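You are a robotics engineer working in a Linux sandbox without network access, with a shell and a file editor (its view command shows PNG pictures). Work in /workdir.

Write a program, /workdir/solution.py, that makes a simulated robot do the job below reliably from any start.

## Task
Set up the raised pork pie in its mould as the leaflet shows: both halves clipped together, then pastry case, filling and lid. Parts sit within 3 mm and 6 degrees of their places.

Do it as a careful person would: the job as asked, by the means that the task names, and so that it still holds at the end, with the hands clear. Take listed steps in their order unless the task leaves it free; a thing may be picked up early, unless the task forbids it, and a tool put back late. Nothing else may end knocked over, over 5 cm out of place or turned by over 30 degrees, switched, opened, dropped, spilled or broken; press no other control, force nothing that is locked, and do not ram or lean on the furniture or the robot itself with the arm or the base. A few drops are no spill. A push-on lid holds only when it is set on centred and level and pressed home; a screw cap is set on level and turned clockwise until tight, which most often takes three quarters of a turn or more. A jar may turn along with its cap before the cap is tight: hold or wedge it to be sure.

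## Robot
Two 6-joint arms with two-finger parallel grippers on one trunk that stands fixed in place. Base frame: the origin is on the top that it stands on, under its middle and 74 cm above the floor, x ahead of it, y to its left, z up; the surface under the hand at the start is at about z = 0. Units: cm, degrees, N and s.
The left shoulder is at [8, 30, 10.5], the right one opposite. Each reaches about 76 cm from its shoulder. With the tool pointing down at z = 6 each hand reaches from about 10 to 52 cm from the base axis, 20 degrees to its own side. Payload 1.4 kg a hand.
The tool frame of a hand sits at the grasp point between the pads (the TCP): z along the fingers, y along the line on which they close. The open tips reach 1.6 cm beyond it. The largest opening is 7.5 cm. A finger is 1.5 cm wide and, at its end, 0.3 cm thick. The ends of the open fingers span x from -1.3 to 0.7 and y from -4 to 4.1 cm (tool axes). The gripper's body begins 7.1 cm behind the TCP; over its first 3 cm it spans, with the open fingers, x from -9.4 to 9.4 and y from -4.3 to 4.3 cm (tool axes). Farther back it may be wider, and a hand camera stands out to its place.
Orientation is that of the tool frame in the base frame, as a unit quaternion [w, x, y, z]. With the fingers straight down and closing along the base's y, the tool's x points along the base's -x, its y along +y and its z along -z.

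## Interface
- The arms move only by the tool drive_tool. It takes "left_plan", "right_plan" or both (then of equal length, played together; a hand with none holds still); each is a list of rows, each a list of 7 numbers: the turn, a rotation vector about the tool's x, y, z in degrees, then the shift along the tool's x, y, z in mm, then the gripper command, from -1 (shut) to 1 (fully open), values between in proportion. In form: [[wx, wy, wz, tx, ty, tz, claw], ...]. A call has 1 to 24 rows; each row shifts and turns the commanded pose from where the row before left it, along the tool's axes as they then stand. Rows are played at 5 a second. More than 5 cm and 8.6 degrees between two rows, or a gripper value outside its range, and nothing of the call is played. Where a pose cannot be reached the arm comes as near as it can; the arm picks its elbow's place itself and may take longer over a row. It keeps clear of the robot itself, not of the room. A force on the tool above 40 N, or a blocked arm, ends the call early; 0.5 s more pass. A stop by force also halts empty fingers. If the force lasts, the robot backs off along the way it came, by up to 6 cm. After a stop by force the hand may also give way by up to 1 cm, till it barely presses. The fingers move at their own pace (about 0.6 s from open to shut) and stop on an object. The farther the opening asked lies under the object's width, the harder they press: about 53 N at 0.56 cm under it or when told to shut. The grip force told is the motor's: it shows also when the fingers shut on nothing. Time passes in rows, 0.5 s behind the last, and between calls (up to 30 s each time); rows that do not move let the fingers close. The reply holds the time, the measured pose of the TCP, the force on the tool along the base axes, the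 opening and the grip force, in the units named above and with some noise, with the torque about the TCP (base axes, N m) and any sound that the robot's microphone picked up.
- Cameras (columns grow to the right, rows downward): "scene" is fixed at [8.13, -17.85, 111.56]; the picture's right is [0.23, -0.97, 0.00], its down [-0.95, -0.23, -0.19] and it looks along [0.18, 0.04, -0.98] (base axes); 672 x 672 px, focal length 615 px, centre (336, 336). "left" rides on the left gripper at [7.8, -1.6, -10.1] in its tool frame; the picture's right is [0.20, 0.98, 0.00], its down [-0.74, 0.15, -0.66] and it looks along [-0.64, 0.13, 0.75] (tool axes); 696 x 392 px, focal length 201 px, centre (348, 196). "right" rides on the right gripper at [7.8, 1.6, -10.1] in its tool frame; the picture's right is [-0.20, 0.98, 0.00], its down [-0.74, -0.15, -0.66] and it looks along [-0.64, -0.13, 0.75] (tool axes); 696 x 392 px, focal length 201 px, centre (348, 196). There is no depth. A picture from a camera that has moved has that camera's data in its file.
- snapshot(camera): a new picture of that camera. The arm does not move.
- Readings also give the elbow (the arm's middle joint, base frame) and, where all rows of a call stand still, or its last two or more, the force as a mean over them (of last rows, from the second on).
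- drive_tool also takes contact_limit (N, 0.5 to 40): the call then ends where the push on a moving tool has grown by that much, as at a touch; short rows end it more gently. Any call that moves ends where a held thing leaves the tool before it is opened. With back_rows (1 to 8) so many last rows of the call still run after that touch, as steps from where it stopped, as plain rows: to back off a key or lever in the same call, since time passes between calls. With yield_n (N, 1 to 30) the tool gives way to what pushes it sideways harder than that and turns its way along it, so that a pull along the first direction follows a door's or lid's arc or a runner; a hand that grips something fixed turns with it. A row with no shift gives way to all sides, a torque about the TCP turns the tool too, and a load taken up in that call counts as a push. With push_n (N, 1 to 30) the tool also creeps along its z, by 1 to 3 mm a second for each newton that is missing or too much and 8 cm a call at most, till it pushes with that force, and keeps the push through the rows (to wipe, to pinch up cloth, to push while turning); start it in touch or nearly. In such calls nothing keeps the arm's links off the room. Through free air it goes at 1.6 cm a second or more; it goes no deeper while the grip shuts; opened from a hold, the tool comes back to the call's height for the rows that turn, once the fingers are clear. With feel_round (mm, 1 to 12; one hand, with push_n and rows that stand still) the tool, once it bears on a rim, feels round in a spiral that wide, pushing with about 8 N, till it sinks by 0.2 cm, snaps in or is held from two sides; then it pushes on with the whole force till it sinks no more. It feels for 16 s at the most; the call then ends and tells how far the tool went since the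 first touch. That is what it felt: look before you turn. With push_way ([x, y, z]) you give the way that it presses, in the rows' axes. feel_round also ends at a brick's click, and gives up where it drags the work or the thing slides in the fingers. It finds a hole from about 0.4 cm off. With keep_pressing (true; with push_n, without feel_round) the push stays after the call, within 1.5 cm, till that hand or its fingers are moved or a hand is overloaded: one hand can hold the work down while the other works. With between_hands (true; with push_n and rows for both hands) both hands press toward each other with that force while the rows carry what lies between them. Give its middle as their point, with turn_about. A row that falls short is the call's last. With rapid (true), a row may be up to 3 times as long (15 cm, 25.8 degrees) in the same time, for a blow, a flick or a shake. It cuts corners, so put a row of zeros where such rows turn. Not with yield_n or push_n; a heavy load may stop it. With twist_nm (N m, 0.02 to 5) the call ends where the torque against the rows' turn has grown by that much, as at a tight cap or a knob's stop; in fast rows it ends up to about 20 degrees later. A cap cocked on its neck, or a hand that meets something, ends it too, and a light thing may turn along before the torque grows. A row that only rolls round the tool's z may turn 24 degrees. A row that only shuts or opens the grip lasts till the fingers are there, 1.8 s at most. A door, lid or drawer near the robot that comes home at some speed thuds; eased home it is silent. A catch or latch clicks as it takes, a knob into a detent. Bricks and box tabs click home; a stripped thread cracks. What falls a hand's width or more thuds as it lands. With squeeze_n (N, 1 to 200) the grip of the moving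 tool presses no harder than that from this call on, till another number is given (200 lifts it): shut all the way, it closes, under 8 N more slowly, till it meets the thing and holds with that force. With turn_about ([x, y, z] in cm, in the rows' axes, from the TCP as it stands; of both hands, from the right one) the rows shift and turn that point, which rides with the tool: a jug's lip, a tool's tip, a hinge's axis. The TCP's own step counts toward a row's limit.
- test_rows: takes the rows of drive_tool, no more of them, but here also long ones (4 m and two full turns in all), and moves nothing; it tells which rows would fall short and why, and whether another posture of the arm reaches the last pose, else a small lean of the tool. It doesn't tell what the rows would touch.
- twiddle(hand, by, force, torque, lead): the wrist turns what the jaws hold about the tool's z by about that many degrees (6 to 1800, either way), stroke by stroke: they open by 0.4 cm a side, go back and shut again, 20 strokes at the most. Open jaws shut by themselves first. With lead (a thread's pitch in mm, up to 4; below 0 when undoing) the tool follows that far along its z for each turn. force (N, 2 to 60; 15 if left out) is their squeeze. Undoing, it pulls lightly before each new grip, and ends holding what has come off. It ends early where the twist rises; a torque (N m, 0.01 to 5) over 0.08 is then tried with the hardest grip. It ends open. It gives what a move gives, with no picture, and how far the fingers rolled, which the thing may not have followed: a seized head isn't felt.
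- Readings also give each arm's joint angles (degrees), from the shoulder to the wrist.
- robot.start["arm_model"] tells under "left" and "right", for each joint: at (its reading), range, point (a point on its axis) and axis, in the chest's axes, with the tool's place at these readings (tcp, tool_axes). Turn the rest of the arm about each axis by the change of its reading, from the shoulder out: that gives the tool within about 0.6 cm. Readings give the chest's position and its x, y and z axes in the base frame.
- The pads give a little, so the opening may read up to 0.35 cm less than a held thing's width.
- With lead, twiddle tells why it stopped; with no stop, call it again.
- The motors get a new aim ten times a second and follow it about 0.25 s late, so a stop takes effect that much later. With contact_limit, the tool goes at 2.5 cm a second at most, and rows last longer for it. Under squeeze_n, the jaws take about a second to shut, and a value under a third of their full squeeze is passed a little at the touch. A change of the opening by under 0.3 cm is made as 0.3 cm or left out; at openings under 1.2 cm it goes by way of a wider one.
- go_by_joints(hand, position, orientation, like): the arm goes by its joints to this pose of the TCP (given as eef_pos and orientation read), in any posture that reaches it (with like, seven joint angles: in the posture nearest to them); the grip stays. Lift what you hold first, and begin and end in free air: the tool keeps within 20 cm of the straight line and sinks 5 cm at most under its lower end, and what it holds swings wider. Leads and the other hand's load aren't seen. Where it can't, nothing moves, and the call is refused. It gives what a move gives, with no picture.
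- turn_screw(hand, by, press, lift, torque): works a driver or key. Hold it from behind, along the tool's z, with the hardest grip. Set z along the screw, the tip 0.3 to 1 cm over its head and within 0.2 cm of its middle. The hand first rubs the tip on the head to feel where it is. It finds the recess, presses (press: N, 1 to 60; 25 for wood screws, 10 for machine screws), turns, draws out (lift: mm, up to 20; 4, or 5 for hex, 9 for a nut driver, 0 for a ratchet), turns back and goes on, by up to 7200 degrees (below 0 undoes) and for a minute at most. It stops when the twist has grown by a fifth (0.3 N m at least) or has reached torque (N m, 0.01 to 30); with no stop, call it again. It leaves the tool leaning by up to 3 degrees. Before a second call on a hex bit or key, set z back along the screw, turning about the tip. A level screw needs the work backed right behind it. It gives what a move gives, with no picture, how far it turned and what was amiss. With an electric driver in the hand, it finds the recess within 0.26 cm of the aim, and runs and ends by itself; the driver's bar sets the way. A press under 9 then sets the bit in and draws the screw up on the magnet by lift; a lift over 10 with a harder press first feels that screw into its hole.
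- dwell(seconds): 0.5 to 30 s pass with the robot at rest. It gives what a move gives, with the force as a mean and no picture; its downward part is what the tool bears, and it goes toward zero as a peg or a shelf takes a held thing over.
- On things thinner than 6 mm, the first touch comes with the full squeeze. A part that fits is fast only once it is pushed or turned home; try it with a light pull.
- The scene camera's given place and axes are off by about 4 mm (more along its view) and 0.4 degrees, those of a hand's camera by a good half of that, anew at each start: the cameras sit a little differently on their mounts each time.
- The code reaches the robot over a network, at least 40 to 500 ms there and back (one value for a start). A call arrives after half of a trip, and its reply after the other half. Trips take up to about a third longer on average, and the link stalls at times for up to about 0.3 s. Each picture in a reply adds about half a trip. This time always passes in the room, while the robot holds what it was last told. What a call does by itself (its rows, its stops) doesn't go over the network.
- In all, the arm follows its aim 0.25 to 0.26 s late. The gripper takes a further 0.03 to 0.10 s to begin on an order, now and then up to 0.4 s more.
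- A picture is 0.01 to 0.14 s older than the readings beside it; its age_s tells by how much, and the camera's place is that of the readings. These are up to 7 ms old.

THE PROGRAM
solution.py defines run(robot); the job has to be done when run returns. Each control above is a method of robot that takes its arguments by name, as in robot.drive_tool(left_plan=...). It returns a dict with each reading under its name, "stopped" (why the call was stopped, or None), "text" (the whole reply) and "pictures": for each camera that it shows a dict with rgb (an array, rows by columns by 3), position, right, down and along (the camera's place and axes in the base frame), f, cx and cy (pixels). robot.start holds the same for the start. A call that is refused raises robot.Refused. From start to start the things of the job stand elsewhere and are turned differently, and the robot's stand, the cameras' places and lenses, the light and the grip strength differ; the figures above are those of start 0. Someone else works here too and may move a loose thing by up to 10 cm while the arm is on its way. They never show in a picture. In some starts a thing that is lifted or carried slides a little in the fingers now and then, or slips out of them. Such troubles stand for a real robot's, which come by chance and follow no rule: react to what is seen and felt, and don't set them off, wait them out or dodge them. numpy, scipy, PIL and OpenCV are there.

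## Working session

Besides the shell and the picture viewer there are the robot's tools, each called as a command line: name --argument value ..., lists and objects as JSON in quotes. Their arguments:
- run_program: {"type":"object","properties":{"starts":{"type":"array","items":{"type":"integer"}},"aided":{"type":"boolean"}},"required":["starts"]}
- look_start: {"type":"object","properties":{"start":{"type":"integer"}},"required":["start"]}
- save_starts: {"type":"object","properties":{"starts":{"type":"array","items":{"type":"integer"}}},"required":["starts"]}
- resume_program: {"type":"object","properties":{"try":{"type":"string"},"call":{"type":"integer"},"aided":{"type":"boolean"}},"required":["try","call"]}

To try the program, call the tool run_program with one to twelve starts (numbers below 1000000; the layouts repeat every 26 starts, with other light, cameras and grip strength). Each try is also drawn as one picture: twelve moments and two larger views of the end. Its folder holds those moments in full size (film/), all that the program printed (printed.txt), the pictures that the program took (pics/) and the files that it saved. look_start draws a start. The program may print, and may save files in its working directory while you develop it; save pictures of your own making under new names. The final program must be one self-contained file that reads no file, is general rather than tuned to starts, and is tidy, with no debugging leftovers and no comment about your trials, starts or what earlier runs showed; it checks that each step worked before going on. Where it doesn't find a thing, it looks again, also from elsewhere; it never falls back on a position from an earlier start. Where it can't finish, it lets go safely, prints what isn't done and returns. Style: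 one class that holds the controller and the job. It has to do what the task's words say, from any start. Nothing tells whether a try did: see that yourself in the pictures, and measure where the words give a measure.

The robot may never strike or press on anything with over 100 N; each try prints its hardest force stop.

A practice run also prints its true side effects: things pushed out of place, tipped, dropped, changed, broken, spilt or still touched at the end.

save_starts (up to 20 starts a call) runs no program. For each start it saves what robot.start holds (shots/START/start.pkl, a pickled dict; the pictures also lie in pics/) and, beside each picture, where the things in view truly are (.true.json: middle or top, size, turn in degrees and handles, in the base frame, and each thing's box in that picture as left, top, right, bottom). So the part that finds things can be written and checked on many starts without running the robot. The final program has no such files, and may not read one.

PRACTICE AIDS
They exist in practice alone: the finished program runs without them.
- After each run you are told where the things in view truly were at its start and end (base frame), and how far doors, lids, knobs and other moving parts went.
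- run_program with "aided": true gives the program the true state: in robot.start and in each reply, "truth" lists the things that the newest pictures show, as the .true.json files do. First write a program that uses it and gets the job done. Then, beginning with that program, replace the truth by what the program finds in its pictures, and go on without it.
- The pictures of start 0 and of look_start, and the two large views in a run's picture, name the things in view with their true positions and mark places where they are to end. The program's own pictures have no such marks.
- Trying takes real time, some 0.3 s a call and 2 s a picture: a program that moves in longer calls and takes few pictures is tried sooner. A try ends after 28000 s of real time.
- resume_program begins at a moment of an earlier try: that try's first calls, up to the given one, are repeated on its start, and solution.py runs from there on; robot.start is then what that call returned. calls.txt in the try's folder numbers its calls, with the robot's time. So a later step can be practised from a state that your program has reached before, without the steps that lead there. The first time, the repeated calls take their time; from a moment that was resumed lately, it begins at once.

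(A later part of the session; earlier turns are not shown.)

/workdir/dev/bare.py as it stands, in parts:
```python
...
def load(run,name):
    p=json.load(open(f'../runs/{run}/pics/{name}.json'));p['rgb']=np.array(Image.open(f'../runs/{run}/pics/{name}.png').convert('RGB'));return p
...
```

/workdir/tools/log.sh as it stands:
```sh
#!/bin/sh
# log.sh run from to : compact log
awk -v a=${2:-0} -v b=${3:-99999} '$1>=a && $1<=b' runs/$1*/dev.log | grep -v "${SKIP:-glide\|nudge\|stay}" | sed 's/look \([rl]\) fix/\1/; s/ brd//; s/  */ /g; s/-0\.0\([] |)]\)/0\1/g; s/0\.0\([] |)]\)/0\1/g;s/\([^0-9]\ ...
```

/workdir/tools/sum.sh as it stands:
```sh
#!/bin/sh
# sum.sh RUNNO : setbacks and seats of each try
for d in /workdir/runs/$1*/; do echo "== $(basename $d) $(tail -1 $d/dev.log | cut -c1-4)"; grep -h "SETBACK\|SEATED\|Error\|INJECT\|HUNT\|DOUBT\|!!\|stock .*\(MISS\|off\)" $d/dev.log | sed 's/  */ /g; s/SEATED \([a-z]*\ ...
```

run_program --starts '[113,119,121,122,123,124]' --aided true

```text
start 113: the program ran to its end; ended at 830 s after 373 calls; force stops 0; side effects: none; picture: runs/031_start113/film.png
truly, at the start (base frame, cm): mould half middle [40.8, 28.0, 4.1], turned -127.0 degrees; mould half middle [44.5, 9.2, 4.1], turned -105.0 degrees; mould clip middle [24.5, 16.0, 4.3], turned -90.0 degrees; mould clip middle [24.5, -10.0, 4.3], turned -90.0 degrees; pastry case middle [45.8, -16.0, 4.3], turned -112.0 degrees; pork filling middle [20.2, -6.5, 3.6], turned 92.0 degrees; pastry lid middle [33.5, -17.0, 3.7], turned -90.0 degrees; mould base middle [34.0, 3.0, 1.9], turned -90.0 degrees; red prep board middle [34.0, 3.0, 1.8], turned -90.0 degrees; pork pie leaflet middle [64.0, 6.1, 13.3], turned -97.0 degrees
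truly, at the end (base frame, cm): mould half middle [32.3, 3.0, 4.4], turned 90.0 degrees; mould half middle [35.7, 3.1, 4.4], turned -90.0 degrees; mould clip middle [34.0, -3.1, 4.6], turned -90.0 degrees; mould clip middle [34.0, 9.4, 4.6], turned 91.0 degrees; pastry case middle [34.1, 3.0, 5.0], turned -92.0 degrees; pastry lid middle [34.0, 2.9, 8.6], turned -92.0 degrees
The pastry lid is 0.2 cm and 2 degrees off its place.
The pie is set up.

start 119: the program ran to its end; ended at 898 s after 404 calls; force stops 0; side effects: none; picture: runs/031_start119/film.png
truly, at the start (base frame, cm): mould half middle [25.0, 0.8, 4.1], turned -83.0 degrees; mould half middle [40.9, 19.7, 4.1], turned 89.0 degrees; mould clip middle [24.5, 16.0, 4.3], turned -90.0 degrees; mould clip middle [24.5, -10.0, 4.3], turned -90.0 degrees; pastry case middle [44.0, -13.2, 4.3], turned -66.0 degrees; pork filling middle [43.6, -26.6, 3.1], turned 50.0 degrees; pastry lid middle [33.5, -17.0, 3.7], turned -90.0 degrees; mould base middle [34.0, 3.0, 1.9], turned -90.0 degrees; red prep board middle [34.0, 3.0, 1.8], turned -90.0 degrees; pork pie leaflet middle [65.7, 8.9, 13.3], turned -88.0 degrees
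truly, at the end (base frame, cm): mould half middle [35.8, 3.1, 4.4], turned -90.0 degrees; mould half middle [32.4, 3.1, 4.4], turned 90.0 degrees; mould clip middle [34.1, -3.4, 4.6], turned -90.0 degrees; mould clip middle [34.1, 9.3, 4.6], turned 90.0 degrees; pastry case middle [34.1, 3.2, 5.0], turned -90.0 degrees; pork filling middle [34.1, 3.2, 4.8], turned 92.0 degrees; pastry lid middle [34.1, 3.1, 8.6], turned -90.0 degrees
The mould clip is 0.3 cm and 1 degrees off its place.
The mould clip is 0.3 cm and 1 degrees off its place.
The pie is set up.

start 121: the program ran to its end; ended at 849 s after 331 calls; force stops 0; side effects: none; picture: runs/031_start121/film.png
truly, at the start (base frame, cm): mould half middle [26.5, 21.0, 3.7], turned -80.0 degrees; mould half middle [44.4, 1.9, 4.1], turned -115.0 degrees; mould clip middle [24.5, 6.0, 4.3], turned -90.0 degrees; mould clip middle [24.5, -20.0, 4.3], turned -90.0 degrees; pastry case middle [43.2, -21.4, 4.3], turned 104.0 degrees; pork filling middle [25.5, -36.9, 3.0], turned -101.0 degrees; pastry lid middle [33.5, -27.0, 3.7], turned -90.0 degrees; mould base middle [34.0, -7.0, 1.9], turned -90.0 degrees; red prep board middle [34.0, -7.0, 1.8], turned -90.0 degrees; pork pie leaflet middle [64.1, -3.6, 13.3], turned -86.0 degrees
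truly, at the end (base frame, cm): mould half middle [35.8, -6.9, 4.4], turned -90.0 degrees; mould half middle [32.4, -7.0, 4.4], turned 91.0 degrees; mould clip middle [34.2, -13.3, 4.6], turned -90.0 degrees; mould clip middle [34.1, -0.8, 4.6], turned 90.0 degrees; pastry case middle [34.1, -7.0, 5.0], turned -91.0 degrees; pork filling middle [33.9, -7.1, 4.8], turned -89.0 degrees; pastry lid middle [34.2, -7.0, 8.6], turned -91.0 degrees
Setback: the pork filling is not where it was.
The pie is set up.

start 122: the program ran to its end; ended at 1033 s after 454 calls; force stops 0; side effects: none; picture: runs/031_start122/film.png
truly, at the start (base frame, cm): mould half middle [30.0, 21.8, 3.6], turned -35.0 degrees; mould half middle [46.2, 6.7, 4.1], turned -107.0 degrees; mould clip middle [24.5, 6.0, 4.3], turned -90.0 degrees; mould clip middle [24.5, -20.0, 4.3], turned -90.0 degrees; pastry case middle [45.5, -14.2, 4.3], turned 97.0 degrees; pork filling middle [24.1, -37.2, 2.9], turned -46.0 degrees; pastry lid middle [33.5, -27.0, 3.7], turned -90.0 degrees; mould base middle [34.0, -7.0, 1.9], turned -90.0 degrees; red prep board middle [34.0, -7.0, 1.8], turned -90.0 degrees; pork pie leaflet middle [62.2, -0.3, 13.3], turned -87.0 degrees
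truly, at the end (base frame, cm): mould half middle [32.3, -6.9, 4.4], turned 90.0 degrees; mould half middle [35.7, -7.0, 4.4], turned -90.0 degrees; mould clip middle [34.0, -13.1, 4.6], turned -90.0 degrees; mould clip middle [34.0, -0.9, 4.6], turned 90.0 degrees; pastry case middle [34.1, -7.0, 5.0], turned 91.0 degrees; pork filling middle [34.1, -7.1, 4.8], turned -92.0 degrees; pastry lid middle [34.0, -7.0, 8.6], turned -92.0 degrees
The mould clip is 0.3 cm and 0 degrees off its place.
The pie is set up.

start 123: the program ran to its end; ended at 1114 s after 414 calls; force stops 0; side effects: none; picture: runs/031_start123/film.png
truly, at the start (base frame, cm): mould half middle [24.9, 26.3, 4.1], turned 157.0 degrees; mould half middle [44.9, 23.3, 4.1], turned -45.0 degrees; mould clip middle [24.5, 16.0, 4.3], turned -90.0 degrees; mould clip middle [24.5, -10.0, 4.3], turned -90.0 degrees; pastry case middle [44.3, -19.5, 4.3], turned -25.0 degrees; pork filling middle [32.0, -27.5, 2.9], turned 85.0 degrees; pastry lid middle [33.5, -17.0, 3.7], turned -90.0 degrees; mould base middle [34.0, 3.0, 1.9], turned -90.0 degrees; red prep board middle [34.0, 3.0, 1.8], turned -90.0 degrees; pork pie leaflet middle [63.0, -6.0, 13.3], turned -85.0 degrees
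truly, at the end (base frame, cm): mould half middle [32.3, 3.0, 4.4], turned 90.0 degrees; mould half middle [35.7, 3.1, 4.4], turned -90.0 degrees; mould clip middle [34.0, -3.3, 4.6], turned -90.0 degrees; mould clip middle [34.0, 9.2, 4.6], turned 90.0 degrees; pastry case middle [33.9, 2.9, 5.0], turned 90.0 degrees; pastry lid middle [34.1, 2.9, 8.6], turned -89.0 degrees
The mould half is 0.3 cm and 1 degrees off its place.
The mould clip is 0.4 cm and 2 degrees off its place.
The mould clip is 0.3 cm and 2 degrees off its place.
The pie is set up.

start 124: the program ran to its end; ended at 793 s after 322 calls; force stops 0; side effects: none; picture: runs/031_start124/film.png
truly, at the start (base frame, cm): mould half middle [16.5, -2.4, 3.9], turned -174.0 degrees; mould half middle [39.2, -8.3, 4.1], turned -169.0 degrees; mould clip middle [19.5, -14.0, 4.3], turned -90.0 degrees; mould clip middle [19.5, -40.0, 4.3], turned -90.0 degrees; pastry case middle [40.4, -40.4, 4.3], turned 103.0 degrees; pork filling middle [41.7, -59.7, 2.3], turned -156.0 degrees; pastry lid middle [28.5, -47.0, 3.7], turned -90.0 degrees; mould base middle [29.0, -27.0, 1.9], turned -90.0 degrees; red prep board middle [29.0, -27.0, 1.8], turned -90.0 degrees
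truly, at the end (base frame, cm): mould half middle [27.3, -27.1, 4.4], turned 89.0 degrees; mould clip middle [29.0, -21.0, 4.6], turned 90.0 degrees; mould clip middle [28.8, -33.2, 4.6], turned -91.0 degrees; pastry case middle [29.1, -27.0, 5.0], turned -91.0 degrees; pastry lid middle [29.1, -27.1, 8.6], turned -91.0 degrees
Setback: the mould half has slipped out.
The mould clip is 0.3 cm and 2 degrees off its place.
The pie is set up.
```

```bash
cd /workdir && W=260 tools/sum.sh 031; grep -h "fix" runs/031*/dev.log | awk '{for(i=1;i<=NF;i++) if($i=="fix") print $(i+1)}' | sort -n | tail -20 | tr '\n' ' '
```

```text
== 031_start113 373 
 37 half s.41 .21 1.1 [-.15 -.12 .30|0 0 178.9] T (-.1 -.05 0 0/0)
 68 half s.40 .11 .7 [-.07 .06 .30|0 0 .7] T (-.1 -.15 0 0/0) (0 .05 0 1/0)
108 clip s.50 .16 .7 [5.99 -.01 .30|0 0 .7] T (-.05 0 0 0/0)
177 clip s.64 .22 .3 [-6.36 -.08 .30|0 0 179.7] T (-.05 0 0 0/0) (-.15 -.1 0 2/0)
240 case s.65 .06 .7 [-.01 -.06 .70|0 0 179.3] T (0 0 0 -1/0)
309 filling s.57 .06 1.7 [.01 -.06 1.20|0 0 -178.3] T (.1 -.1 .1 2/0)
348 SEATED lid False s.58 .23 2.4 [.12 .20 5.60|.1 .1 -2.4] T (.1 .2 .1 -2/0)
354 SEATED lid False s.44 .25 1.7 [-.04 .24 5.60|0 0 -1.7] T (.1 .2 .1 -2/0)
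370 lid s.46 .09 2.1 [.09 .01 5.60|0 0 -2.1] TRUE hal(0 -.05 0 0/0) hal(-.1 .05 0 0/0) cli(-.05 0 0 0/0) cli(-.25 0 0 1/0) cas(0 .1 0 -2/0) lid(.1 0 .1 -2/0)
== 031_start119 404 
 53 half s.54 .07 .4 [-.08 -.01 .30|0 0 -.4] T (0 -.05 0 0/0)
 88 half s.59 .14 1.1 [-.07 -.10 .30|.1 -.1 178.9] T (0 .15 0 -1/0) (-.1 .05 0 0/0)
138 SEATED clip False s.51 .32 .9 [6.46 .09 .30|0 0 .9] T (.55 .1 0 0/0)
144 SEATED clip False s.59 .43 .7 [6.56 .12 .30|0 0 -.7] T (.55 .1 0 0/0)
166 SEATED clip False s.53 .27 .9 [6.40 .08 .30|0 .1 -.9] T (.25 .1 0 0/0)
172 clip s.58 .27 .6 [6.41 .07 .30|0 0 -.6] T (.25 .1 0 0/0)
235 clip s.62 .12 .7 [-6.27 .03 .30|-.1 .1 -179.3] T (.25 .1 0 0/0) (-.15 0 0 0/0)
287 DOUBT moved clip s.62 [-6.60 .13 .30|0 0 179.6]
287 case s.65 .03 .2 [.01 -.03 .70|0 0 -179.8] T (0 0 0 0/0)
293 clip s.63 .19 .1 [-6.34 .05 .30|0 0 179.9] T (.25 .1 0 0/0) (-.15 .1 0 0/0)
364 filling s.44 .33 1.4 [-.30 .14 1.20|-.1 .1 -178.6] T (-.2 .1 .1 2/0)
401 lid s.48 .21 .4 [-.14 .17 5.60|0 0 .4] TRUE hal(-.1 .15 0 0/0) hal(-.1 .05 0 0/0) cli(.25 .1 0 0/0) cli(-.15 .1 0 0/0) cas(-.2 .1 0 0/0) fil(-.2 .1 .1 2/0) lid(-.1 .1 .1 0/0)
== 031_start121 331 
 39 half s.43 .02 .2 [-.03 .01 .30|.1 0 -.1] T (.1 -.05 0 0/0)
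 92 half s.45 .08 .9 [.04 -.03 .30|0 .1 -179.1] T (.1 .15 0 1/0) (.1 .05 0 2/0)
129 clip s.53 .22 1.3 [6.35 .11 .30|.1 0 -1.3] T (.15 .1 0 0/0)
190 clip s.54 .12 3.3 [-6.27 .01 .30|0 0 -176.7] T (.15 .1 0 0/0) (-.05 0 0 0/0)
230 case s.66 .09 1.4 [-.02 .09 .70|0 0 -1.4] T (0 .2 0 -2/0)
260 SETBACK the pork filling is not where it was
293 filling s.57 .10 .7 [-.04 -.10 1.20|0 0 -179.3] T (.1 -.1 .1 1/0)
328 lid s.45 .15 .4 [-.01 .15 5.60|0 0 -.4] TRUE hal(-.1 .15 0 0/0) hal(0 .05 0 1/0) cli(.15 .2 0 0/0) cli(-.05 .1 0 0/0) cas(0 .1 0 -1/0) fil(.1 -.1 .1 1/0) lid(0 .2 .1 -1/0)
== 031_start122 454 
 42 half s.49 .04 .3 [.03 .05 .30|.2 -.1 .2] T (0 .05 0 0/0)
 89 half s.61 .05 .4 [.02 -.04 .30|0 0 179.6] T (0 -.05 0 -1/0) (0 .05 0 0/0)
125 clip s.52 .09 .9 [6.07 -.04 .30|0 0 -.9] T (-.05 -.1 0 0/0)
232 SEATED clip False s.59 .26 .3 [-6.24 .25 .30|.1 .3 -179.8] T (-.05 -.1 0 0/0) (-.05 .3 0 0/0)
239 SEATED clip False s.53 .27 .2 [-6.26 .25 .30|0 0 179.8] T (-.05 -.1 0 0/0) (-.05 .3 0 0/0)
263 clip s.49 .05 .7 [-6.11 -.04 .30|0 0 179.3] T (-.05 -.1 0 0/0) (.05 0 0 0/0)
302 case s.63 .18 .6 [-.18 .04 .70|0 0 -179.4] T (-.1 0 0 1/0)
419 filling s.48 .17 1.2 [.15 .08 1.20|0 0 178.8] T (.1 .1 .1 -2/0)
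451 lid s.52 .03 2.1 [.03 -.01 5.60|.2 0 -2.0] TRUE hal(-.1 -.05 0 0/0) hal(0 .05 0 0/0) cli(-.05 0 0 0/0) cli(.05 0 0 0/0) cas(0 .1 0 1/0) fil(.1 .1 .1 -2/0) lid(0 0 .1 -2/0)
== 031_start123 414 
 41 SEATED half False s.48 .27 1.4 [-.21 .12 .30|0 0 1.4] T (0 .05 0 2/0)
 45 stock half off [ 1. 1. -.] -1 (0, 0)
 49 half s.45 .18 1.7 [-.09 .12 .30|.1 0 1.7] T (0 .05 0 2/0)
 86 half s.48 .08 .2 [-.01 -.07 .30|0 .1 -179.8] T (0 .05 0 1/0) (0 .15 0 1/0)
124 SEATED clip False s.49 .35 1.7 [6.33 .30 .30|.1 0 1.7] T (.25 .3 0 1/0)
129 stock clip off [ 1. 1. -.] 0 (0, 0)
132 SEATED clip False s.66 .37 .6 [6.33 .33 .30|.1 0 .6] T (.25 .3 0 1/0)
152 clip s.69 .15 .1 [6.29 .04 .30|.1 0 0] T (.15 .1 0 0/0)
213 SEATED clip False s.51 .29 1.8 [-6.39 -.16 .30|0 0 -178.2] T (.15 .1 0 0/0) (-.25 -.1 0 1/0)
217 stock clip off [1. 1. .] 1 (0, 0)
221 SEATED clip False s.56 .32 1.8 [-6.42 -.17 .30|0 0 -178.2] T (.15 .1 0 0/0) (-.25 -.1 0 1/0)
237 clip s.52 .23 1.0 [-5.92 -.03 .30|0 0 -179.0] T (.15 .1 0 0/0) (.05 0 0 0/0)
289 case s.65 .14 .4 [-.14 .04 .70|0 0 -.4] T (-.1 .1 0 0/0)
377 filling s.59 .28 1.0 [.13 -.25 1.20|0 0 -179.0] T (.2 -.2 .1 1/0)
411 lid s.54 .11 .9 [.11 .04 5.60|0 0 .9] TRUE hal(0 -.05 0 0/0) hal(-.1 .05 0 0/0) cli(.15 0 0 0/0) cli(-.05 0 0 0/0) cas(.1 -.1 0 0/0) fil(.2 -.2 .1 1/0) lid(.1 .1 .1 1/0)
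== 031_start124 322 
 39 half s.63 .08 .6 [.06 .02 .30|0 0 -.6] T (.1 -.05 0 -1/0)
 57 SETBACK the mould half has slipped out
 91 half s.48 .09 .3 [-.04 -.07 .30|0 0 179.7] T (.1 .05 0 -1/0) (.1 -.05 0 -1/0)
131 SEATED clip False s.55 .30 1.6 [-5.85 -.02 .30|0 0 -178.4] T (.15 0 0 0/0)
138 clip s.60 .18 .5 [-5.97 -.01 .30|0 0 179.5] T (.15 0 0 0/0)
183 clip s.45 .17 2.0 [6.21 -.16 .30|0 0 -2.0] T (.15 0 0 0/0) (.05 -.2 0 0/0)
221 case s.68 .10 1.6 [-.09 .05 .70|0 0 -1.6] T (0 0 0 -2/0)
288 filling s.39 .11 .1 [-.11 .01 1.20|0 0 -179.9] T (0 0 .1 1/0)
319 lid s.51 .06 1.3 [.03 .05 5.60|0 0 -1.3] TRUE hal(.1 .05 0 -1/0) hal(.1 -.05 0 -1/0) cli(.15 0 0 0/0) cli(.05 -.2 0 -1/0) cas(0 .1 0 -1/0) fil(0 0 .1 1/0) lid(.1 .1 .1 -1/0)
0.86 0.87 0.87 0.87 0.90 0.92 0.92 0.92 0.92 1.00 1.07 1.19 1.20 1.21 1.21 1.23 1.45 1.50 1.55 1.64 
```

```bash
cd /workdir && S='s/ base \S*\[[^]]*\]//g; s/ half \S*\[[^]]*\]//g'; SKIP="stay" W=400 tools/log.sh 031_start119 116 172 | sed "$S" | cut -c1-150; echo; SKIP="stay" W=400 tools/log.sh 031_start122 212 263 | sed "$S"| cut -c1-150
```

```text
116 l .05 .90 held .57 at [6.35 .22 5.95|.3 -.7 1.7] e(0 .1 0 1 1/1) Fz-.7
117 nudge J2 -.21(-.07) J3 .00(-.15) J4 .00(+.24) J6 -1.03(+.31)
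118 l .02 .89 held .54 at [6.31 .15 6.24|.2 -.9 2.7] e(0 .1 0 1 1/1) Fz-.9
119 nudge J2 .20(-.14) J5 .20(-.08)
120 l .03 .90 held .54 at [6.37 .18 6.25|.1 -1.0 3.0] e(.1 .1 0 1 1/1) Fz-1.9
121 nudge J2 .21(-.33) J3 .00(+.41) J4 .00(-.23) J5 .00(+.20) J6 -.56(+.21)
122 l .02 .90 held .57 at [6.35 .01 6.13|-.2 -.9 2.7] e(0 .1 0 1 1/1) Fz-1.3
123 nudge J6 1.37(-.17)
124 l .02 .90 held .55 at [6.36 .13 6.13|.4 -1.0 1.3] e(0 .1 0 0 1/1) Fz-.3
125 nudge J2 1.73(-.23) J4 .00(-.19)
126 l .08 .90 held .52 at [5.99 .08 4.98|-.8 4.1 1.3] e(-.1 .2 .1 0 4/1) Fz-.9 SLID[-.06 .00 -.03|0 4.0 0]
127 glide l 1 [34. -2. 10.] miss [-.13 .14 -.7 ]
128 l .29 .89 held .52 at [6.32 .10 2.85|-.8 .7 .6] e(-.1 .2 0 1 1/3) Fz-.1
129 glide l 1 [34. -2. 9.] miss [-.1 .15 -.74]
130 l .12 .91 held .55 at [6.26 -.02 1.13|-1.2 .7 .5] e(-.1 .2 0 1 1/3) Fz-.6
131 glide l 1 [34. -2. 7.] miss [-.16 .04 .03]
132 l .11 .90 held .45 at [6.31 .03 .42|-.5 .1 .5] e(0 .2 0 1 1/4) Fz2.2
133 glide l 1 [34. -2. 7.] miss [ .06 -.07 -.14]
134 l .08 .90 held .52 at [6.20 .09 .41|0 -.3 .2] e(0 .3 0 0 0/4) Fz1.9
135 nudge J2 .23(-.21)
136 fingers 2.4 -> 2.34 .1 N
137 glide l 1 [34. -2. 11.] miss [-.02 .03 -.55]
138 l .09 .90 e(.1 0 -.1 -0 0/0)
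138 inspect clip .61 [6.45 .15 1.76|0 0 .5] e(0 .2 0 1 0/0)
138 unmoved half s.55 [.07 .23 .30|0 0 -1.0]
138 unmoved half s.53 [-.09 .02 .30|0 0 180]
138 SEATED clip False s.51 .32 .9 [6.46 .09 .30|0 0 .9] TRUE hal(0 .15 0 0/0) hal(0 .05 0 0/0) cli(.55 .1 0 0/0)
140 glide l 3 [ 1. 57. 17.] miss [-.26 2.12 -.26]
141 stock
141 take clip right 1.3 [.61 -.00 5.38|15.7 0 179.3] TRUE-UP [ 45. 26. 83. 63. -7. -44.]
143 glide r 2 [34. -3. 13.] miss [.25 .27 .24]
144 r 1.07 .89 e(-.1 0 -.1 -0 0/0)
144 inspect clip .69 [6.56 .04 1.76|0 0 -.9] e(0 .1 0 -1 0/0)
144 SEATED clip False s.59 .43 .7 [6.56 .12 .30|0 0 -.7] TRUE hal(0 .15 0 0/0) hal(0 .05 0 0/0) cli(.55 .1 0 0/0)
144 take clip right 1.3 [.61 -.00 5.38|15.7 0 179.3] TRUE-UP [ 45. 26. 84. 63. -7. -43.]
145 glide r 1 [34. -3. 10.] miss [-.16 -.31 -.39]
146 r .21 .88 e(-.1 .1 0 -0 0/0)
147 glide r 1 [34. -3. 7.] miss [ .07 -.19 -.19]
148 r .03 .89 e(-.1 .1 0 -0 0/0)
149 nudge J3 -.22(+.47) J4 .00(-.39) J5 -.71(-.21)
150 nudge J2 -.34(-.11) J3 .00(-.17) J4 .00(+.39) J5 .36(-.23)
151 nudge J2 .23(-.50) J3 .00(+.22) J4 -.24(-.17) J5 .29(-.16)
152 r .08 .89 e(-.1 .1 0 -0 0/0)
153 nudge J2 .45(-.42) J4 .00(+.17) J5 .25(+.11) J6 -.93(+.00)
154 nudge J2 .51(+.16) J4 -.11(+.22)
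155 nudge J4 -.15(+.04)
156 r .03 .89 e(-.1 .1 0 -0 0/0)
157 fingers 0 -> 1.12 51.9 N
158 r .03 .89 held .54 at [6.62 .11 .29|.7 -.6 1.5] e(0 .1 0 1 1/0) Fz.9
159 glide r 1 [34. -2. 7.] miss [ .08 -.11 -.11]
160 r .04 .90 held .51 at [6.28 .13 .39|.4 -.1 .1] e(0 .1 0 0 0/0) Fz-1.4
161 glide r 1 [34. -2. 7.] miss [ .13 -.13 . ]
162 r .02 .90 held .55 at [6.22 .14 .51|.3 -.2 -.3] e(-.1 .2 0 -0 0/0) Fz.1
163 nudge J2 .40(-.06) J3 .00(-.20) J4 .00(+.33)
164 fingers 2.4 -> 2.41 0 N
165 glide r 1 [34. -3. 11.] miss [.13 .04 .18]
166 r .14 .89 e(0 0 -.1 0 0/0)
166 inspect clip .63 [6.41 .09 1.77|0 0 -.9] e(0 0 0 -1 0/0)
166 unmoved half s.51 [.03 .17 .30|0 0 .6]
166 unmoved half s.50 [.03 .01 .30|.1 -.1 179.5]
166 SEATED clip False s.53 .27 .9 [6.40 .08 .30|0 .1 -.9] TRUE hal(0 .15 0 0/0) hal(0 .05 0 1/0) cli(.25 .1 0 0/0)
168 glide r 3 [ 1. -57. 17.] miss [ .06 -.09 -.14]
169 stock
169 take clip right 1.5 [.48 -.00 5.40|31.3 0 177.3] TRUE-UP [ 42. 20. 93. 53. -14. -45.]
171 glide r 2 [34. -3. 13.] miss [.39 .15 .15]
172 r .29 .88 e(0 0 -.1 0 0/0)
172 inspect clip .68 [6.41 .09 1.77|0 0 -.6] e(0 0 0 -1 0/0)
172 SEATED clip True s.58 .27 .6 [6.41 .07 .30|0 0 -.6] TRUE hal(0 .15 0 0/0) hal(0 .05 0 1/0) cli(.25 .1 0 0/0)

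212 l .08 .88 held .64 at [-6.32 .13 5.37|.2 -.1 -179.4] e(0 0 .1 -0 0/0) Fz-1.3
213 nudge J2 -1.00(-.20) J3 .00(-.30) J4 .00(+.43)
214 l .07 .88 held .64 at [-6.30 .12 6.28|1.6 1.1 -179.6] e(0 0 .1 0 1/1) Fz-2.1
215 nudge J3 .33(+.62) J4 .00(-.51)
216 nudge J1 .00(+.22) J2 -.37(-.06) J3 .00(-.21) J4 .00(+.24) J6 .83(+.15)
217 nudge J2 .17(-.12) J3 .00(-.25) J4 .00(+.50) J6 -.92(+.02)
218 l .04 .89 held .65 at [-6.55 -.13 6.24|1.0 .6 -179.9] e(.1 0 0 0 1/1) Fz-.9
219 nudge J2 .25(-.19) J4 -.45(-.03)
220 l .03 .89 held .64 at [-6.37 .02 6.23|1.5 1.1 -179.7] e(0 0 0 0 1/1) Fz-.4
221 nudge J2 1.89(+.02)
222 l .09 .89 held .63 at [-6.41 -.01 5.00|-.4 -1.0 -179.7] e(0 0 0 0 1/1) Fz-2.5
223 glide l 1 [34. -1. 10.] miss [ .1 -.2 -.01]
224 l .11 .89 held .55 at [-6.28 .17 3.29|0 -.1 179.7] e(0 0 .1 -0 0/1) Fz-.4
225 glide l 1 [34. -1. 9.] miss [ .1 -.2 .07]
226 l .07 .89 held .63 at [-6.23 .20 1.96|-.1 0 179.7] e(0 0 .1 -0 0/0) Fz-.1
227 glide l 1 [34. -1. 7.] miss [ .13 -.19 .25]
228 l .06 .89 held .60 at [-6.22 .26 .65|-.6 -.2 179.7] e(0 0 0 -0 0/0) Fz-.7
229 nudge J2 .56(-.19) J3 .00(+.19) J4 .00(-.22)
230 fingers 2.4 -> 2.46 .1 N
231 glide l 1 [34. -1. 11.] miss [ .28 -.3 .62]
232 l .09 .88 e(0 0 -.1 -0 0/0)
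232 inspect clip .69 [-6.23 .29 1.78|0 0 -179.9] e(-.1 0 0 0 0/0)
232 unmoved half s.57 [-.08 .17 .30|0 0 -1.4]
232 unmoved half s.57 [-.05 .01 .30|0 0 179.2]
232 unmoved clip s.71 [6.07 -.04 .30|0 0 -.9]
232 SEATED clip False s.59 .26 .3 [-6.24 .25 .30|.1 .3 -179.8] TRUE hal(-.1 .05 0 -2/0) hal(0 .15 0 -1/0) cli(-.05 -.1 0 0/0) cli(-.05 .3 0 0/0)
234 glide l 3 [ 1. 57. 16.] miss [ .23 -.15 -.03]
235 stock
235 take clip right 1.3 [-.61 .00 5.38|0 -10 0] TRUE-UP [ 46. 29. 79. 64. -7. -43.]
238 glide r 1 [34. -2. 13.] miss [-.04 .05 -.15]
239 r .23 .87 e(0 0 -.1 0 0/0)
239 inspect clip .63 [-6.28 .23 1.78|-.1 -.3 -179.7] e(-.1 .1 0 -0 0/0)
239 SEATED clip False s.53 .27 .2 [-6.26 .25 .30|0 0 179.8] TRUE hal(-.1 .05 0 -2/0) hal(0 .15 0 -1/0) cli(-.05 -.1 0 0/0) cli(-.05 .3 0 0/0)
239 take clip right 1.3 [-.61 .00 5.38|0 -10 0] TRUE-UP [ 46. 29. 79. 65. -7. -43.]
240 glide r 1 [34. -2. 10.] miss [-.11 -.15 -.57]
241 r .08 .88 e(0 0 0 1 0/0)
242 glide r 1 [34. -2. 7.] miss [-.06 .01 -.12]
243 r .11 .89 e(0 0 0 1 0/0)
244 nudge J2 .00(-.36) J3 .00(+.76) J4 .22(-.15) J5 .27(-.16)
245 nudge J3 -.54(-.01) J4 .00(+.37) J6 .00(+.16)
246 nudge J3 .00(+.45) J4 -.41(+.11) J5 .00(+.23)
247 r .03 .89 e(0 -.1 0 1 0/0)
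248 nudge J2 .00(-.15) J3 -.50(+.31) J5 -.36(+.24)
249 nudge J4 -.36(-.15) J6 1.24(-.42)
250 nudge J3 .00(+.30) J4 .26(-.07) J5 -.34(+.01) J6 .00(+.43)
251 r .03 .88 e(0 -.1 0 1 0/0)
252 nudge J1 .00(-.21) J4 -.29(-.02)
253 nudge J4 .00(+.25) J5 -.51(+.15) J6 -.61(+.15)
254 nudge J4 -.14(+.28) J6 -.74(+.14)
255 r .03 .87 e(0 -.1 0 1 0/0)
256 nudge J4 -.25(-.08)
257 r .03 .88 e(0 -.1 0 1 0/0)
258 fingers 0 -> 1.15 58.9 N
259 r .04 .88 held .34 at [-6.21 .07 .30|.3 .1 -179.9] e(0 -.1 0 1 0/0) Fz.4
260 nudge J2 .15(-.09) J4 .00(+.50)
261 fingers 2.4 -> 2.44 .1 N
262 glide r 1 [34. -2. 11.] miss [ .06 -.03 -.17]
263 r .06 .87 e(0 0 -.1 0 0/0)
263 inspect clip .59 [-6.13 -.05 1.78|.1 .3 179.7] e(0 0 0 -1 0/0)
263 unmoved half s.57 [-.20 .01 .30|0 0 .5]
263 unmoved half s.53 [.04 -.04 .30|0 0 -179.3]
263 unmoved clip s.00 [6.07 -.04 .30|0 0 -.9]
263 SEATED clip True s.49 .05 .7 [-6.11 -.04 .30|0 0 179.3] TRUE hal(-.1 -.05 0 0/0) hal(0 .05 0 0/0) cli(-.05 -.1 0 0/0) cli(.05 0 0 0/0)
```

```bash
cd /workdir && ls shots/0/pics start0/pics; python3 - <<'E'
import json
for t in json.load(open('/workdir/shots/0/pics/000_scene.true.json')) if True else []: print(t if not isinstance(t,dict) else {k:v for k,v in t.items() if k!='box'})
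E
cat dev/t_rel.py
```

```text
shots/0/pics:
000_left.json
000_left.png
000_left.true.json
000_right.json
000_right.png
000_right.true.json
000_scene.json
000_scene.png
000_scene.true.json

start0/pics:
000_left.json
000_left.png
000_right.json
000_right.png
000_scene.json
000_scene.png
time_s
things
"""true place of filling/case/lid just before and after release"""
import sys,pickle,glob,re
from dbg import *
for d in sorted(glob.glob('/workdir/runs/0[12]*')):
    try:L=open(d+'/dev.log').read().split('\n')
    except Exception:continue
    hits=[(i,l) for i,l in enumerate(L) if 'SEATED' in l and sys.argv[1] in l.split('TRUE')[0]]
    if not hits:continue
    st,calls=pickle.load(open(d+'/calls.pkl','rb'))
    for i,l in hits:
        c=int(l.split()[0]);b=[x for x in L[:i] if ' held ' in x][-1];c0=int(b.split()[0])
        f=lambda c:' '.join(x+')' for x in true_on_base(calls[c-1][2].get('truth')).split(') ') if x[:3] in sys.argv[2:])
        print(d[14:],re.search(r'at (\[.*?\])',b).group(1),f(c0),'->',f(c))
```

View /workdir/start0/pics/000_scene.png

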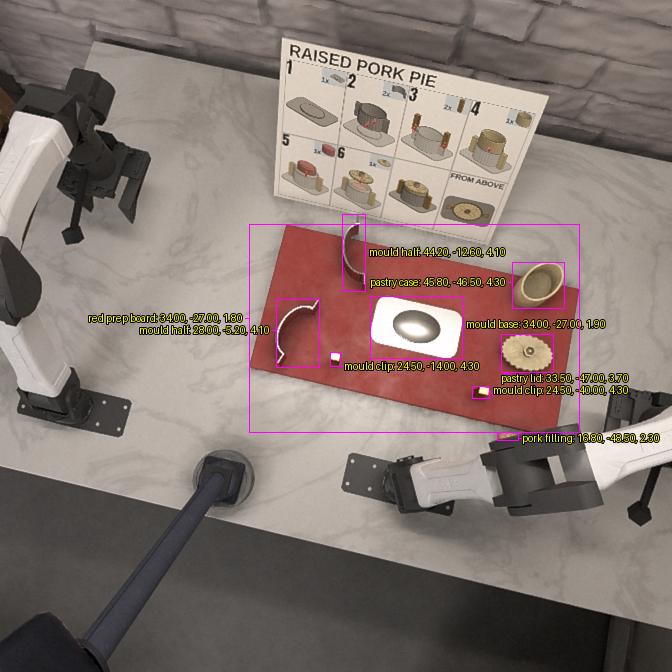

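```bash
cd /workdir/dev && export OMP_NUM_THREADS=1 && sed -i "s#runs/0\[12\]\*#runs/0[2-9]*#" t_rel.py && python3 t_rel.py filling fil cas | tail -22; echo; python3 t_rel.py case cas | tail -16; echo;  python3 t_rel.py lid lid cas | tail -16
```

```text
020_start12 [0.13 0.06 3.91|0.3 -0.2 -179.8] cas(0.3 0.1 0.0 -1/0) fil(0.3 0 3.0 0/7)) -> cas(0.3 0 0.0 -2/0) fil(0.5 0.1 0.1 -2/0))
022_start0 [0.00 0.04 3.76|-0.3 -0.2 -179.3] cas(0 0 0.0 2/0) fil(0 0 2.5 1/1)) -> cas(0 -0.1 0.0 2/0) fil(0 -0.1 0.1 1/0))
024_start16 [-0.04 0.06 3.93|0.7 -0.2 1.0] cas(0 0 0.0 1/0) fil(0 -0.1 2.8 2/1)) -> cas(0 0.1 0.0 1/0) fil(0.1 0.2 0.1 1/0))
024_start21 [-0.00 0.08 3.98|0.1 0.5 -178.5] cas(0.2 0.1 0.0 2/0) fil(0.3 0.1 3.0 3/4)) -> cas(0.2 0.1 0.0 2/0) fil(0.4 0.1 0.1 3/0))
026_start1 [-0.13 -0.06 3.84|-0.1 0.3 179.6] cas(-0.3 0 0.0 0/0) fil(-0.3 0 2.5 1/1)) -> cas(-0.3 0 0.0 0/0) fil(-0.3 0 0.1 1/0))
026_start2 [-0.04 -0.08 3.93|-0.3 0.5 179.4] cas(-0.1 -0.1 0.0 0/0) fil(-0.1 -0.1 2.8 -5/1)) -> cas(-0.1 -0.2 0.0 -1/0) fil(-0.19 -0.3 0.1 -3/0))
028_start10 [-0.04 -0.10 3.92|-0.1 0.1 -0.1] cas(0.1 0 0.0 -1/0) fil(0.1 -0.1 2.6 -6/0)) -> cas(0.1 0 0.0 -1/0) fil(0.1 -0.1 0.1 -6/0))
028_start3 [0.02 0.03 4.00|-0.2 -0.0 0.2] cas(0.1 0.1 0.0 0/0) fil(0.1 0.1 2.8 -1/1)) -> cas(0 0.1 0.0 0/0) fil(0.1 0.1 0.1 -1/0))
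028_start5 [-0.00 -0.03 3.92|0.3 0.0 -0.0] cas(-0.1 0 0.0 1/0) fil(-0.1 -0.1 2.8 1/1)) -> cas(-0.1 0 0.0 1/0) fil(-0.1 0.1 0.1 0/0))
031_start113 [0.08 -0.13 3.78|0.1 -0.7 -178.9] cas(-0.1 0 0.0 -2/0) fil(0.1 -0.1 2.5 2/1)) -> cas(-0.1 0.1 0.0 -2/0) fil(0.1 -0.1 0.1 2/0))
031_start119 [0.00 0.03 4.24|0.8 -0.1 179.7] cas(-0.2 0.1 0.0 -1/0) fil(-0.1 0.1 3.0 1/1)) -> cas(-0.2 0.2 0.0 0/0) fil(-0.2 0.1 0.1 2/0))
031_start121 [0.01 -0.02 4.01|-0.0 -0.2 -179.9] cas(-0.1 0.2 0.0 -2/0) fil(0 0 2.9 0/1)) -> cas(0 0.1 0.0 -1/0) fil(0.1 -0.1 0.1 1/0))
031_start122 [-0.02 0.01 4.47|-0.1 2.1 -179.8] cas(0 0.1 0.0 1/0) fil(0 0 3.1 -1/1)) -> cas(0 0.1 0.0 1/0) fil(0.1 0.1 0.1 -2/0))
031_start123 [0.17 -0.06 4.04|0.6 -0.9 -180.0] cas(0.1 0 0.0 0/0) fil(0.2 -0.1 2.9 1/1)) -> cas(0.1 -0.1 0.0 0/0) fil(0.2 -0.2 0.1 1/0))
031_start124 [0.00 -0.00 3.94|-0.4 0.1 179.9] cas(0 0.1 0.0 -1/0) fil(0 0 2.6 1/1)) -> cas(0 0.1 0.0 -1/0) fil(0 0 0.1 1/0))

022_start8 [-0.06 0.16 1.64|0.8 0.2 -178.8] cas(0.1 0.1 0.6 5/1)) -> cas(0.1 0 0.0 5/0))
023_start16 [-0.14 0.02 1.41|-0.0 -0.3 0.5] cas(-0.2 0 0.6 1/1)) -> cas(-0.2 -0.3 0.0 0/0))
024_start16 [-0.02 0.14 1.78|-0.0 -0.2 1.6] cas(0 0.1 1.0 2/1)) -> cas(0 0.1 0.0 1/0))
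024_start2 [0.08 0.09 1.83|-0.0 -0.3 -178.9] cas(0.2 0 1.1 0/1)) -> cas(0.2 0.1 0.0 0/0))
024_start21 [0.07 -0.01 1.74|-0.5 0.5 -179.8] cas(0 0 1.0 0/1)) -> cas(-0.1 0 0.0 2/0))
026_start1 [-0.19 -0.08 1.76|0.4 0.3 179.3] cas(-0.2 -0.1 1.0 -1/0)) -> cas(-0.2 -0.1 0.0 -1/0))
026_start2 [0.07 -0.10 1.79|-0.6 0.9 180.0] cas(-0.1 -0.1 1.0 0/1)) -> cas(-0.1 -0.1 0.0 0/0))
028_start10 [-0.01 0.02 1.80|-0.3 0.9 -0.7] cas(0.1 0 1.2 0/1)) -> cas(0.1 0 0.0 0/0))
028_start3 [-0.00 0.06 1.74|0.7 -0.0 -179.8] cas(0 0.1 1.0 1/1)) -> cas(0 0.1 0.0 -1/0))
028_start5 [0.04 0.03 1.70|-1.1 -1.1 179.8] cas(-0.1 0 1.0 0/1)) -> cas(0 0 0.0 0/0))
031_start113 [0.01 -0.01 1.84|-1.6 0.4 179.9] cas(0 0 1.1 -1/1)) -> cas(0 0 0.0 -1/0))
031_start119 [-0.00 0.02 1.79|1.5 0.1 -179.7] cas(-0.1 0 1.0 0/1)) -> cas(0 0 0.0 0/0))
031_start121 [0.07 0.08 1.93|0.6 0.5 -0.0] cas(0.1 0.1 1.2 0/1)) -> cas(0 0.2 0.0 -2/0))
031_start122 [-0.07 0.05 1.89|-0.3 0.4 -179.5] cas(0 0.1 1.1 1/0)) -> cas(-0.1 0 0.0 1/0))
031_start123 [-0.03 0.05 1.92|0.8 1.0 0.2] cas(0 0 1.2 0/1)) -> cas(-0.1 0.1 0.0 0/0))
031_start124 [-0.04 -0.01 1.12|0.5 0.2 0.4] cas(0 0 0.4 -2/2)) -> cas(0 0 0.0 -2/0))

022_start0 [-0.06 -0.08 5.74|-0.6 0.7 0.3] cas(0 -0.1 0.0 2/0) lid(-0.1 0.1 0.1 1/1)) -> cas(0 -0.1 0.0 2/0) lid(-0.1 0.1 0.1 1/0))
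024_start16 [-0.05 -0.06 5.77|-1.4 0.4 1.0] cas(0 0.1 0.0 1/0) lid(0 0.1 0.2 1/1)) -> cas(0 0.1 0.0 1/0) lid(0 0.1 0.1 1/0))
024_start21 [-0.09 -0.08 5.93|-0.4 0.3 -0.9] cas(0.2 0.1 0.0 2/0) lid(-0.3 -0.1 0.4 2/1)) -> cas(0.2 0.1 0.0 2/0) lid(0.1 0 0.1 2/0))
026_start1 [-0.00 -0.07 5.69|-0.8 -1.4 0.4] cas(-0.2 0 0.0 0/0) lid(-0.2 -0.1 0.2 1/2)) -> cas(-0.2 0 0.0 0/0) lid(-0.2 -0.1 0.1 1/0))
026_start2 [0.01 -0.13 5.83|-0.1 -1.3 -0.6] cas(-0.1 -0.2 0.0 -1/0) lid(0.1 0 0.3 0/1)) -> cas(-0.1 -0.2 0.0 -1/0) lid(0 -0.1 0.1 -1/0))
028_start10 [0.02 -0.02 5.70|-1.2 -0.4 -0.1] cas(0.1 0 0.0 -1/0) lid(0.4 0 0.1 -2/0)) -> cas(0.1 0 0.0 -1/0) lid(0.3 0 0.1 -2/0))
028_start3 [0.02 0.06 5.70|-0.3 -0.4 -0.3] cas(0 0.1 0.0 0/0) lid(0.1 0.2 0.1 -1/1)) -> cas(0 0.1 0.0 0/0) lid(0.1 0.2 0.1 -1/0))
028_start5 [-0.08 -0.00 5.83|-1.3 -0.1 -0.1] cas(-0.1 0 0.0 1/0) lid(0 0.1 0.3 0/1)) -> cas(-0.1 0 0.0 1/0) lid(0 0.1 0.1 0/0))
031_start113 [0.14 0.16 5.63|-0.6 0.2 -0.6] cas(-0.1 0.1 0.0 -2/0) lid(0.1 0.3 0.1 -1/0)) -> cas(0 0.1 0.0 -2/0) lid(0.1 0.2 0.1 -2/0))
031_start113 [0.14 0.16 5.63|-0.6 0.2 -0.6] cas(-0.1 0.1 0.0 -2/0) lid(0.1 0.3 0.1 -1/0)) -> cas(0 0.1 0.0 -2/0) lid(0.1 0.2 0.1 -2/0))
031_start113 [-0.05 0.04 5.70|0.3 0.4 -1.3] cas(0 0.1 0.0 -2/0) lid(0.1 0 0.1 -2/0)) -> cas(0 0.1 0.0 -2/0) lid(0.1 0 0.1 -2/0))
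031_start119 [-0.06 0.11 5.66|0.0 -0.2 -0.0] cas(-0.2 0.2 0.0 0/0) lid(-0.1 0.2 0.1 0/0)) -> cas(-0.2 0.1 0.0 0/0) lid(-0.1 0.1 0.1 0/0))
031_start121 [0.01 0.13 5.68|-0.2 0.0 -0.4] cas(0 0.1 0.0 -1/0) lid(0 0.3 0.1 0/0)) -> cas(0 0.1 0.0 -1/0) lid(0 0.2 0.1 -1/0))
031_start122 [0.02 -0.02 5.67|-0.2 -0.1 0.1] cas(0 0.1 0.0 1/0) lid(-0.1 0 0.1 0/0)) -> cas(0 0.1 0.0 1/0) lid(0 0 0.1 -2/0))
031_start123 [0.03 0.04 5.78|0.2 0.4 0.2] cas(0.1 -0.1 0.0 0/0) lid(-0.1 0 0.3 0/1)) -> cas(0.1 -0.1 0.0 0/0) lid(0.1 0.1 0.1 1/0))
031_start124 [0.02 0.07 5.66|0.2 -0.0 -0.4] cas(0 0.1 0.0 -1/0) lid(0.1 0.1 0.1 -1/0)) -> cas(0 0.1 0.0 -1/0) lid(0.1 0.1 0.1 -1/0))
```

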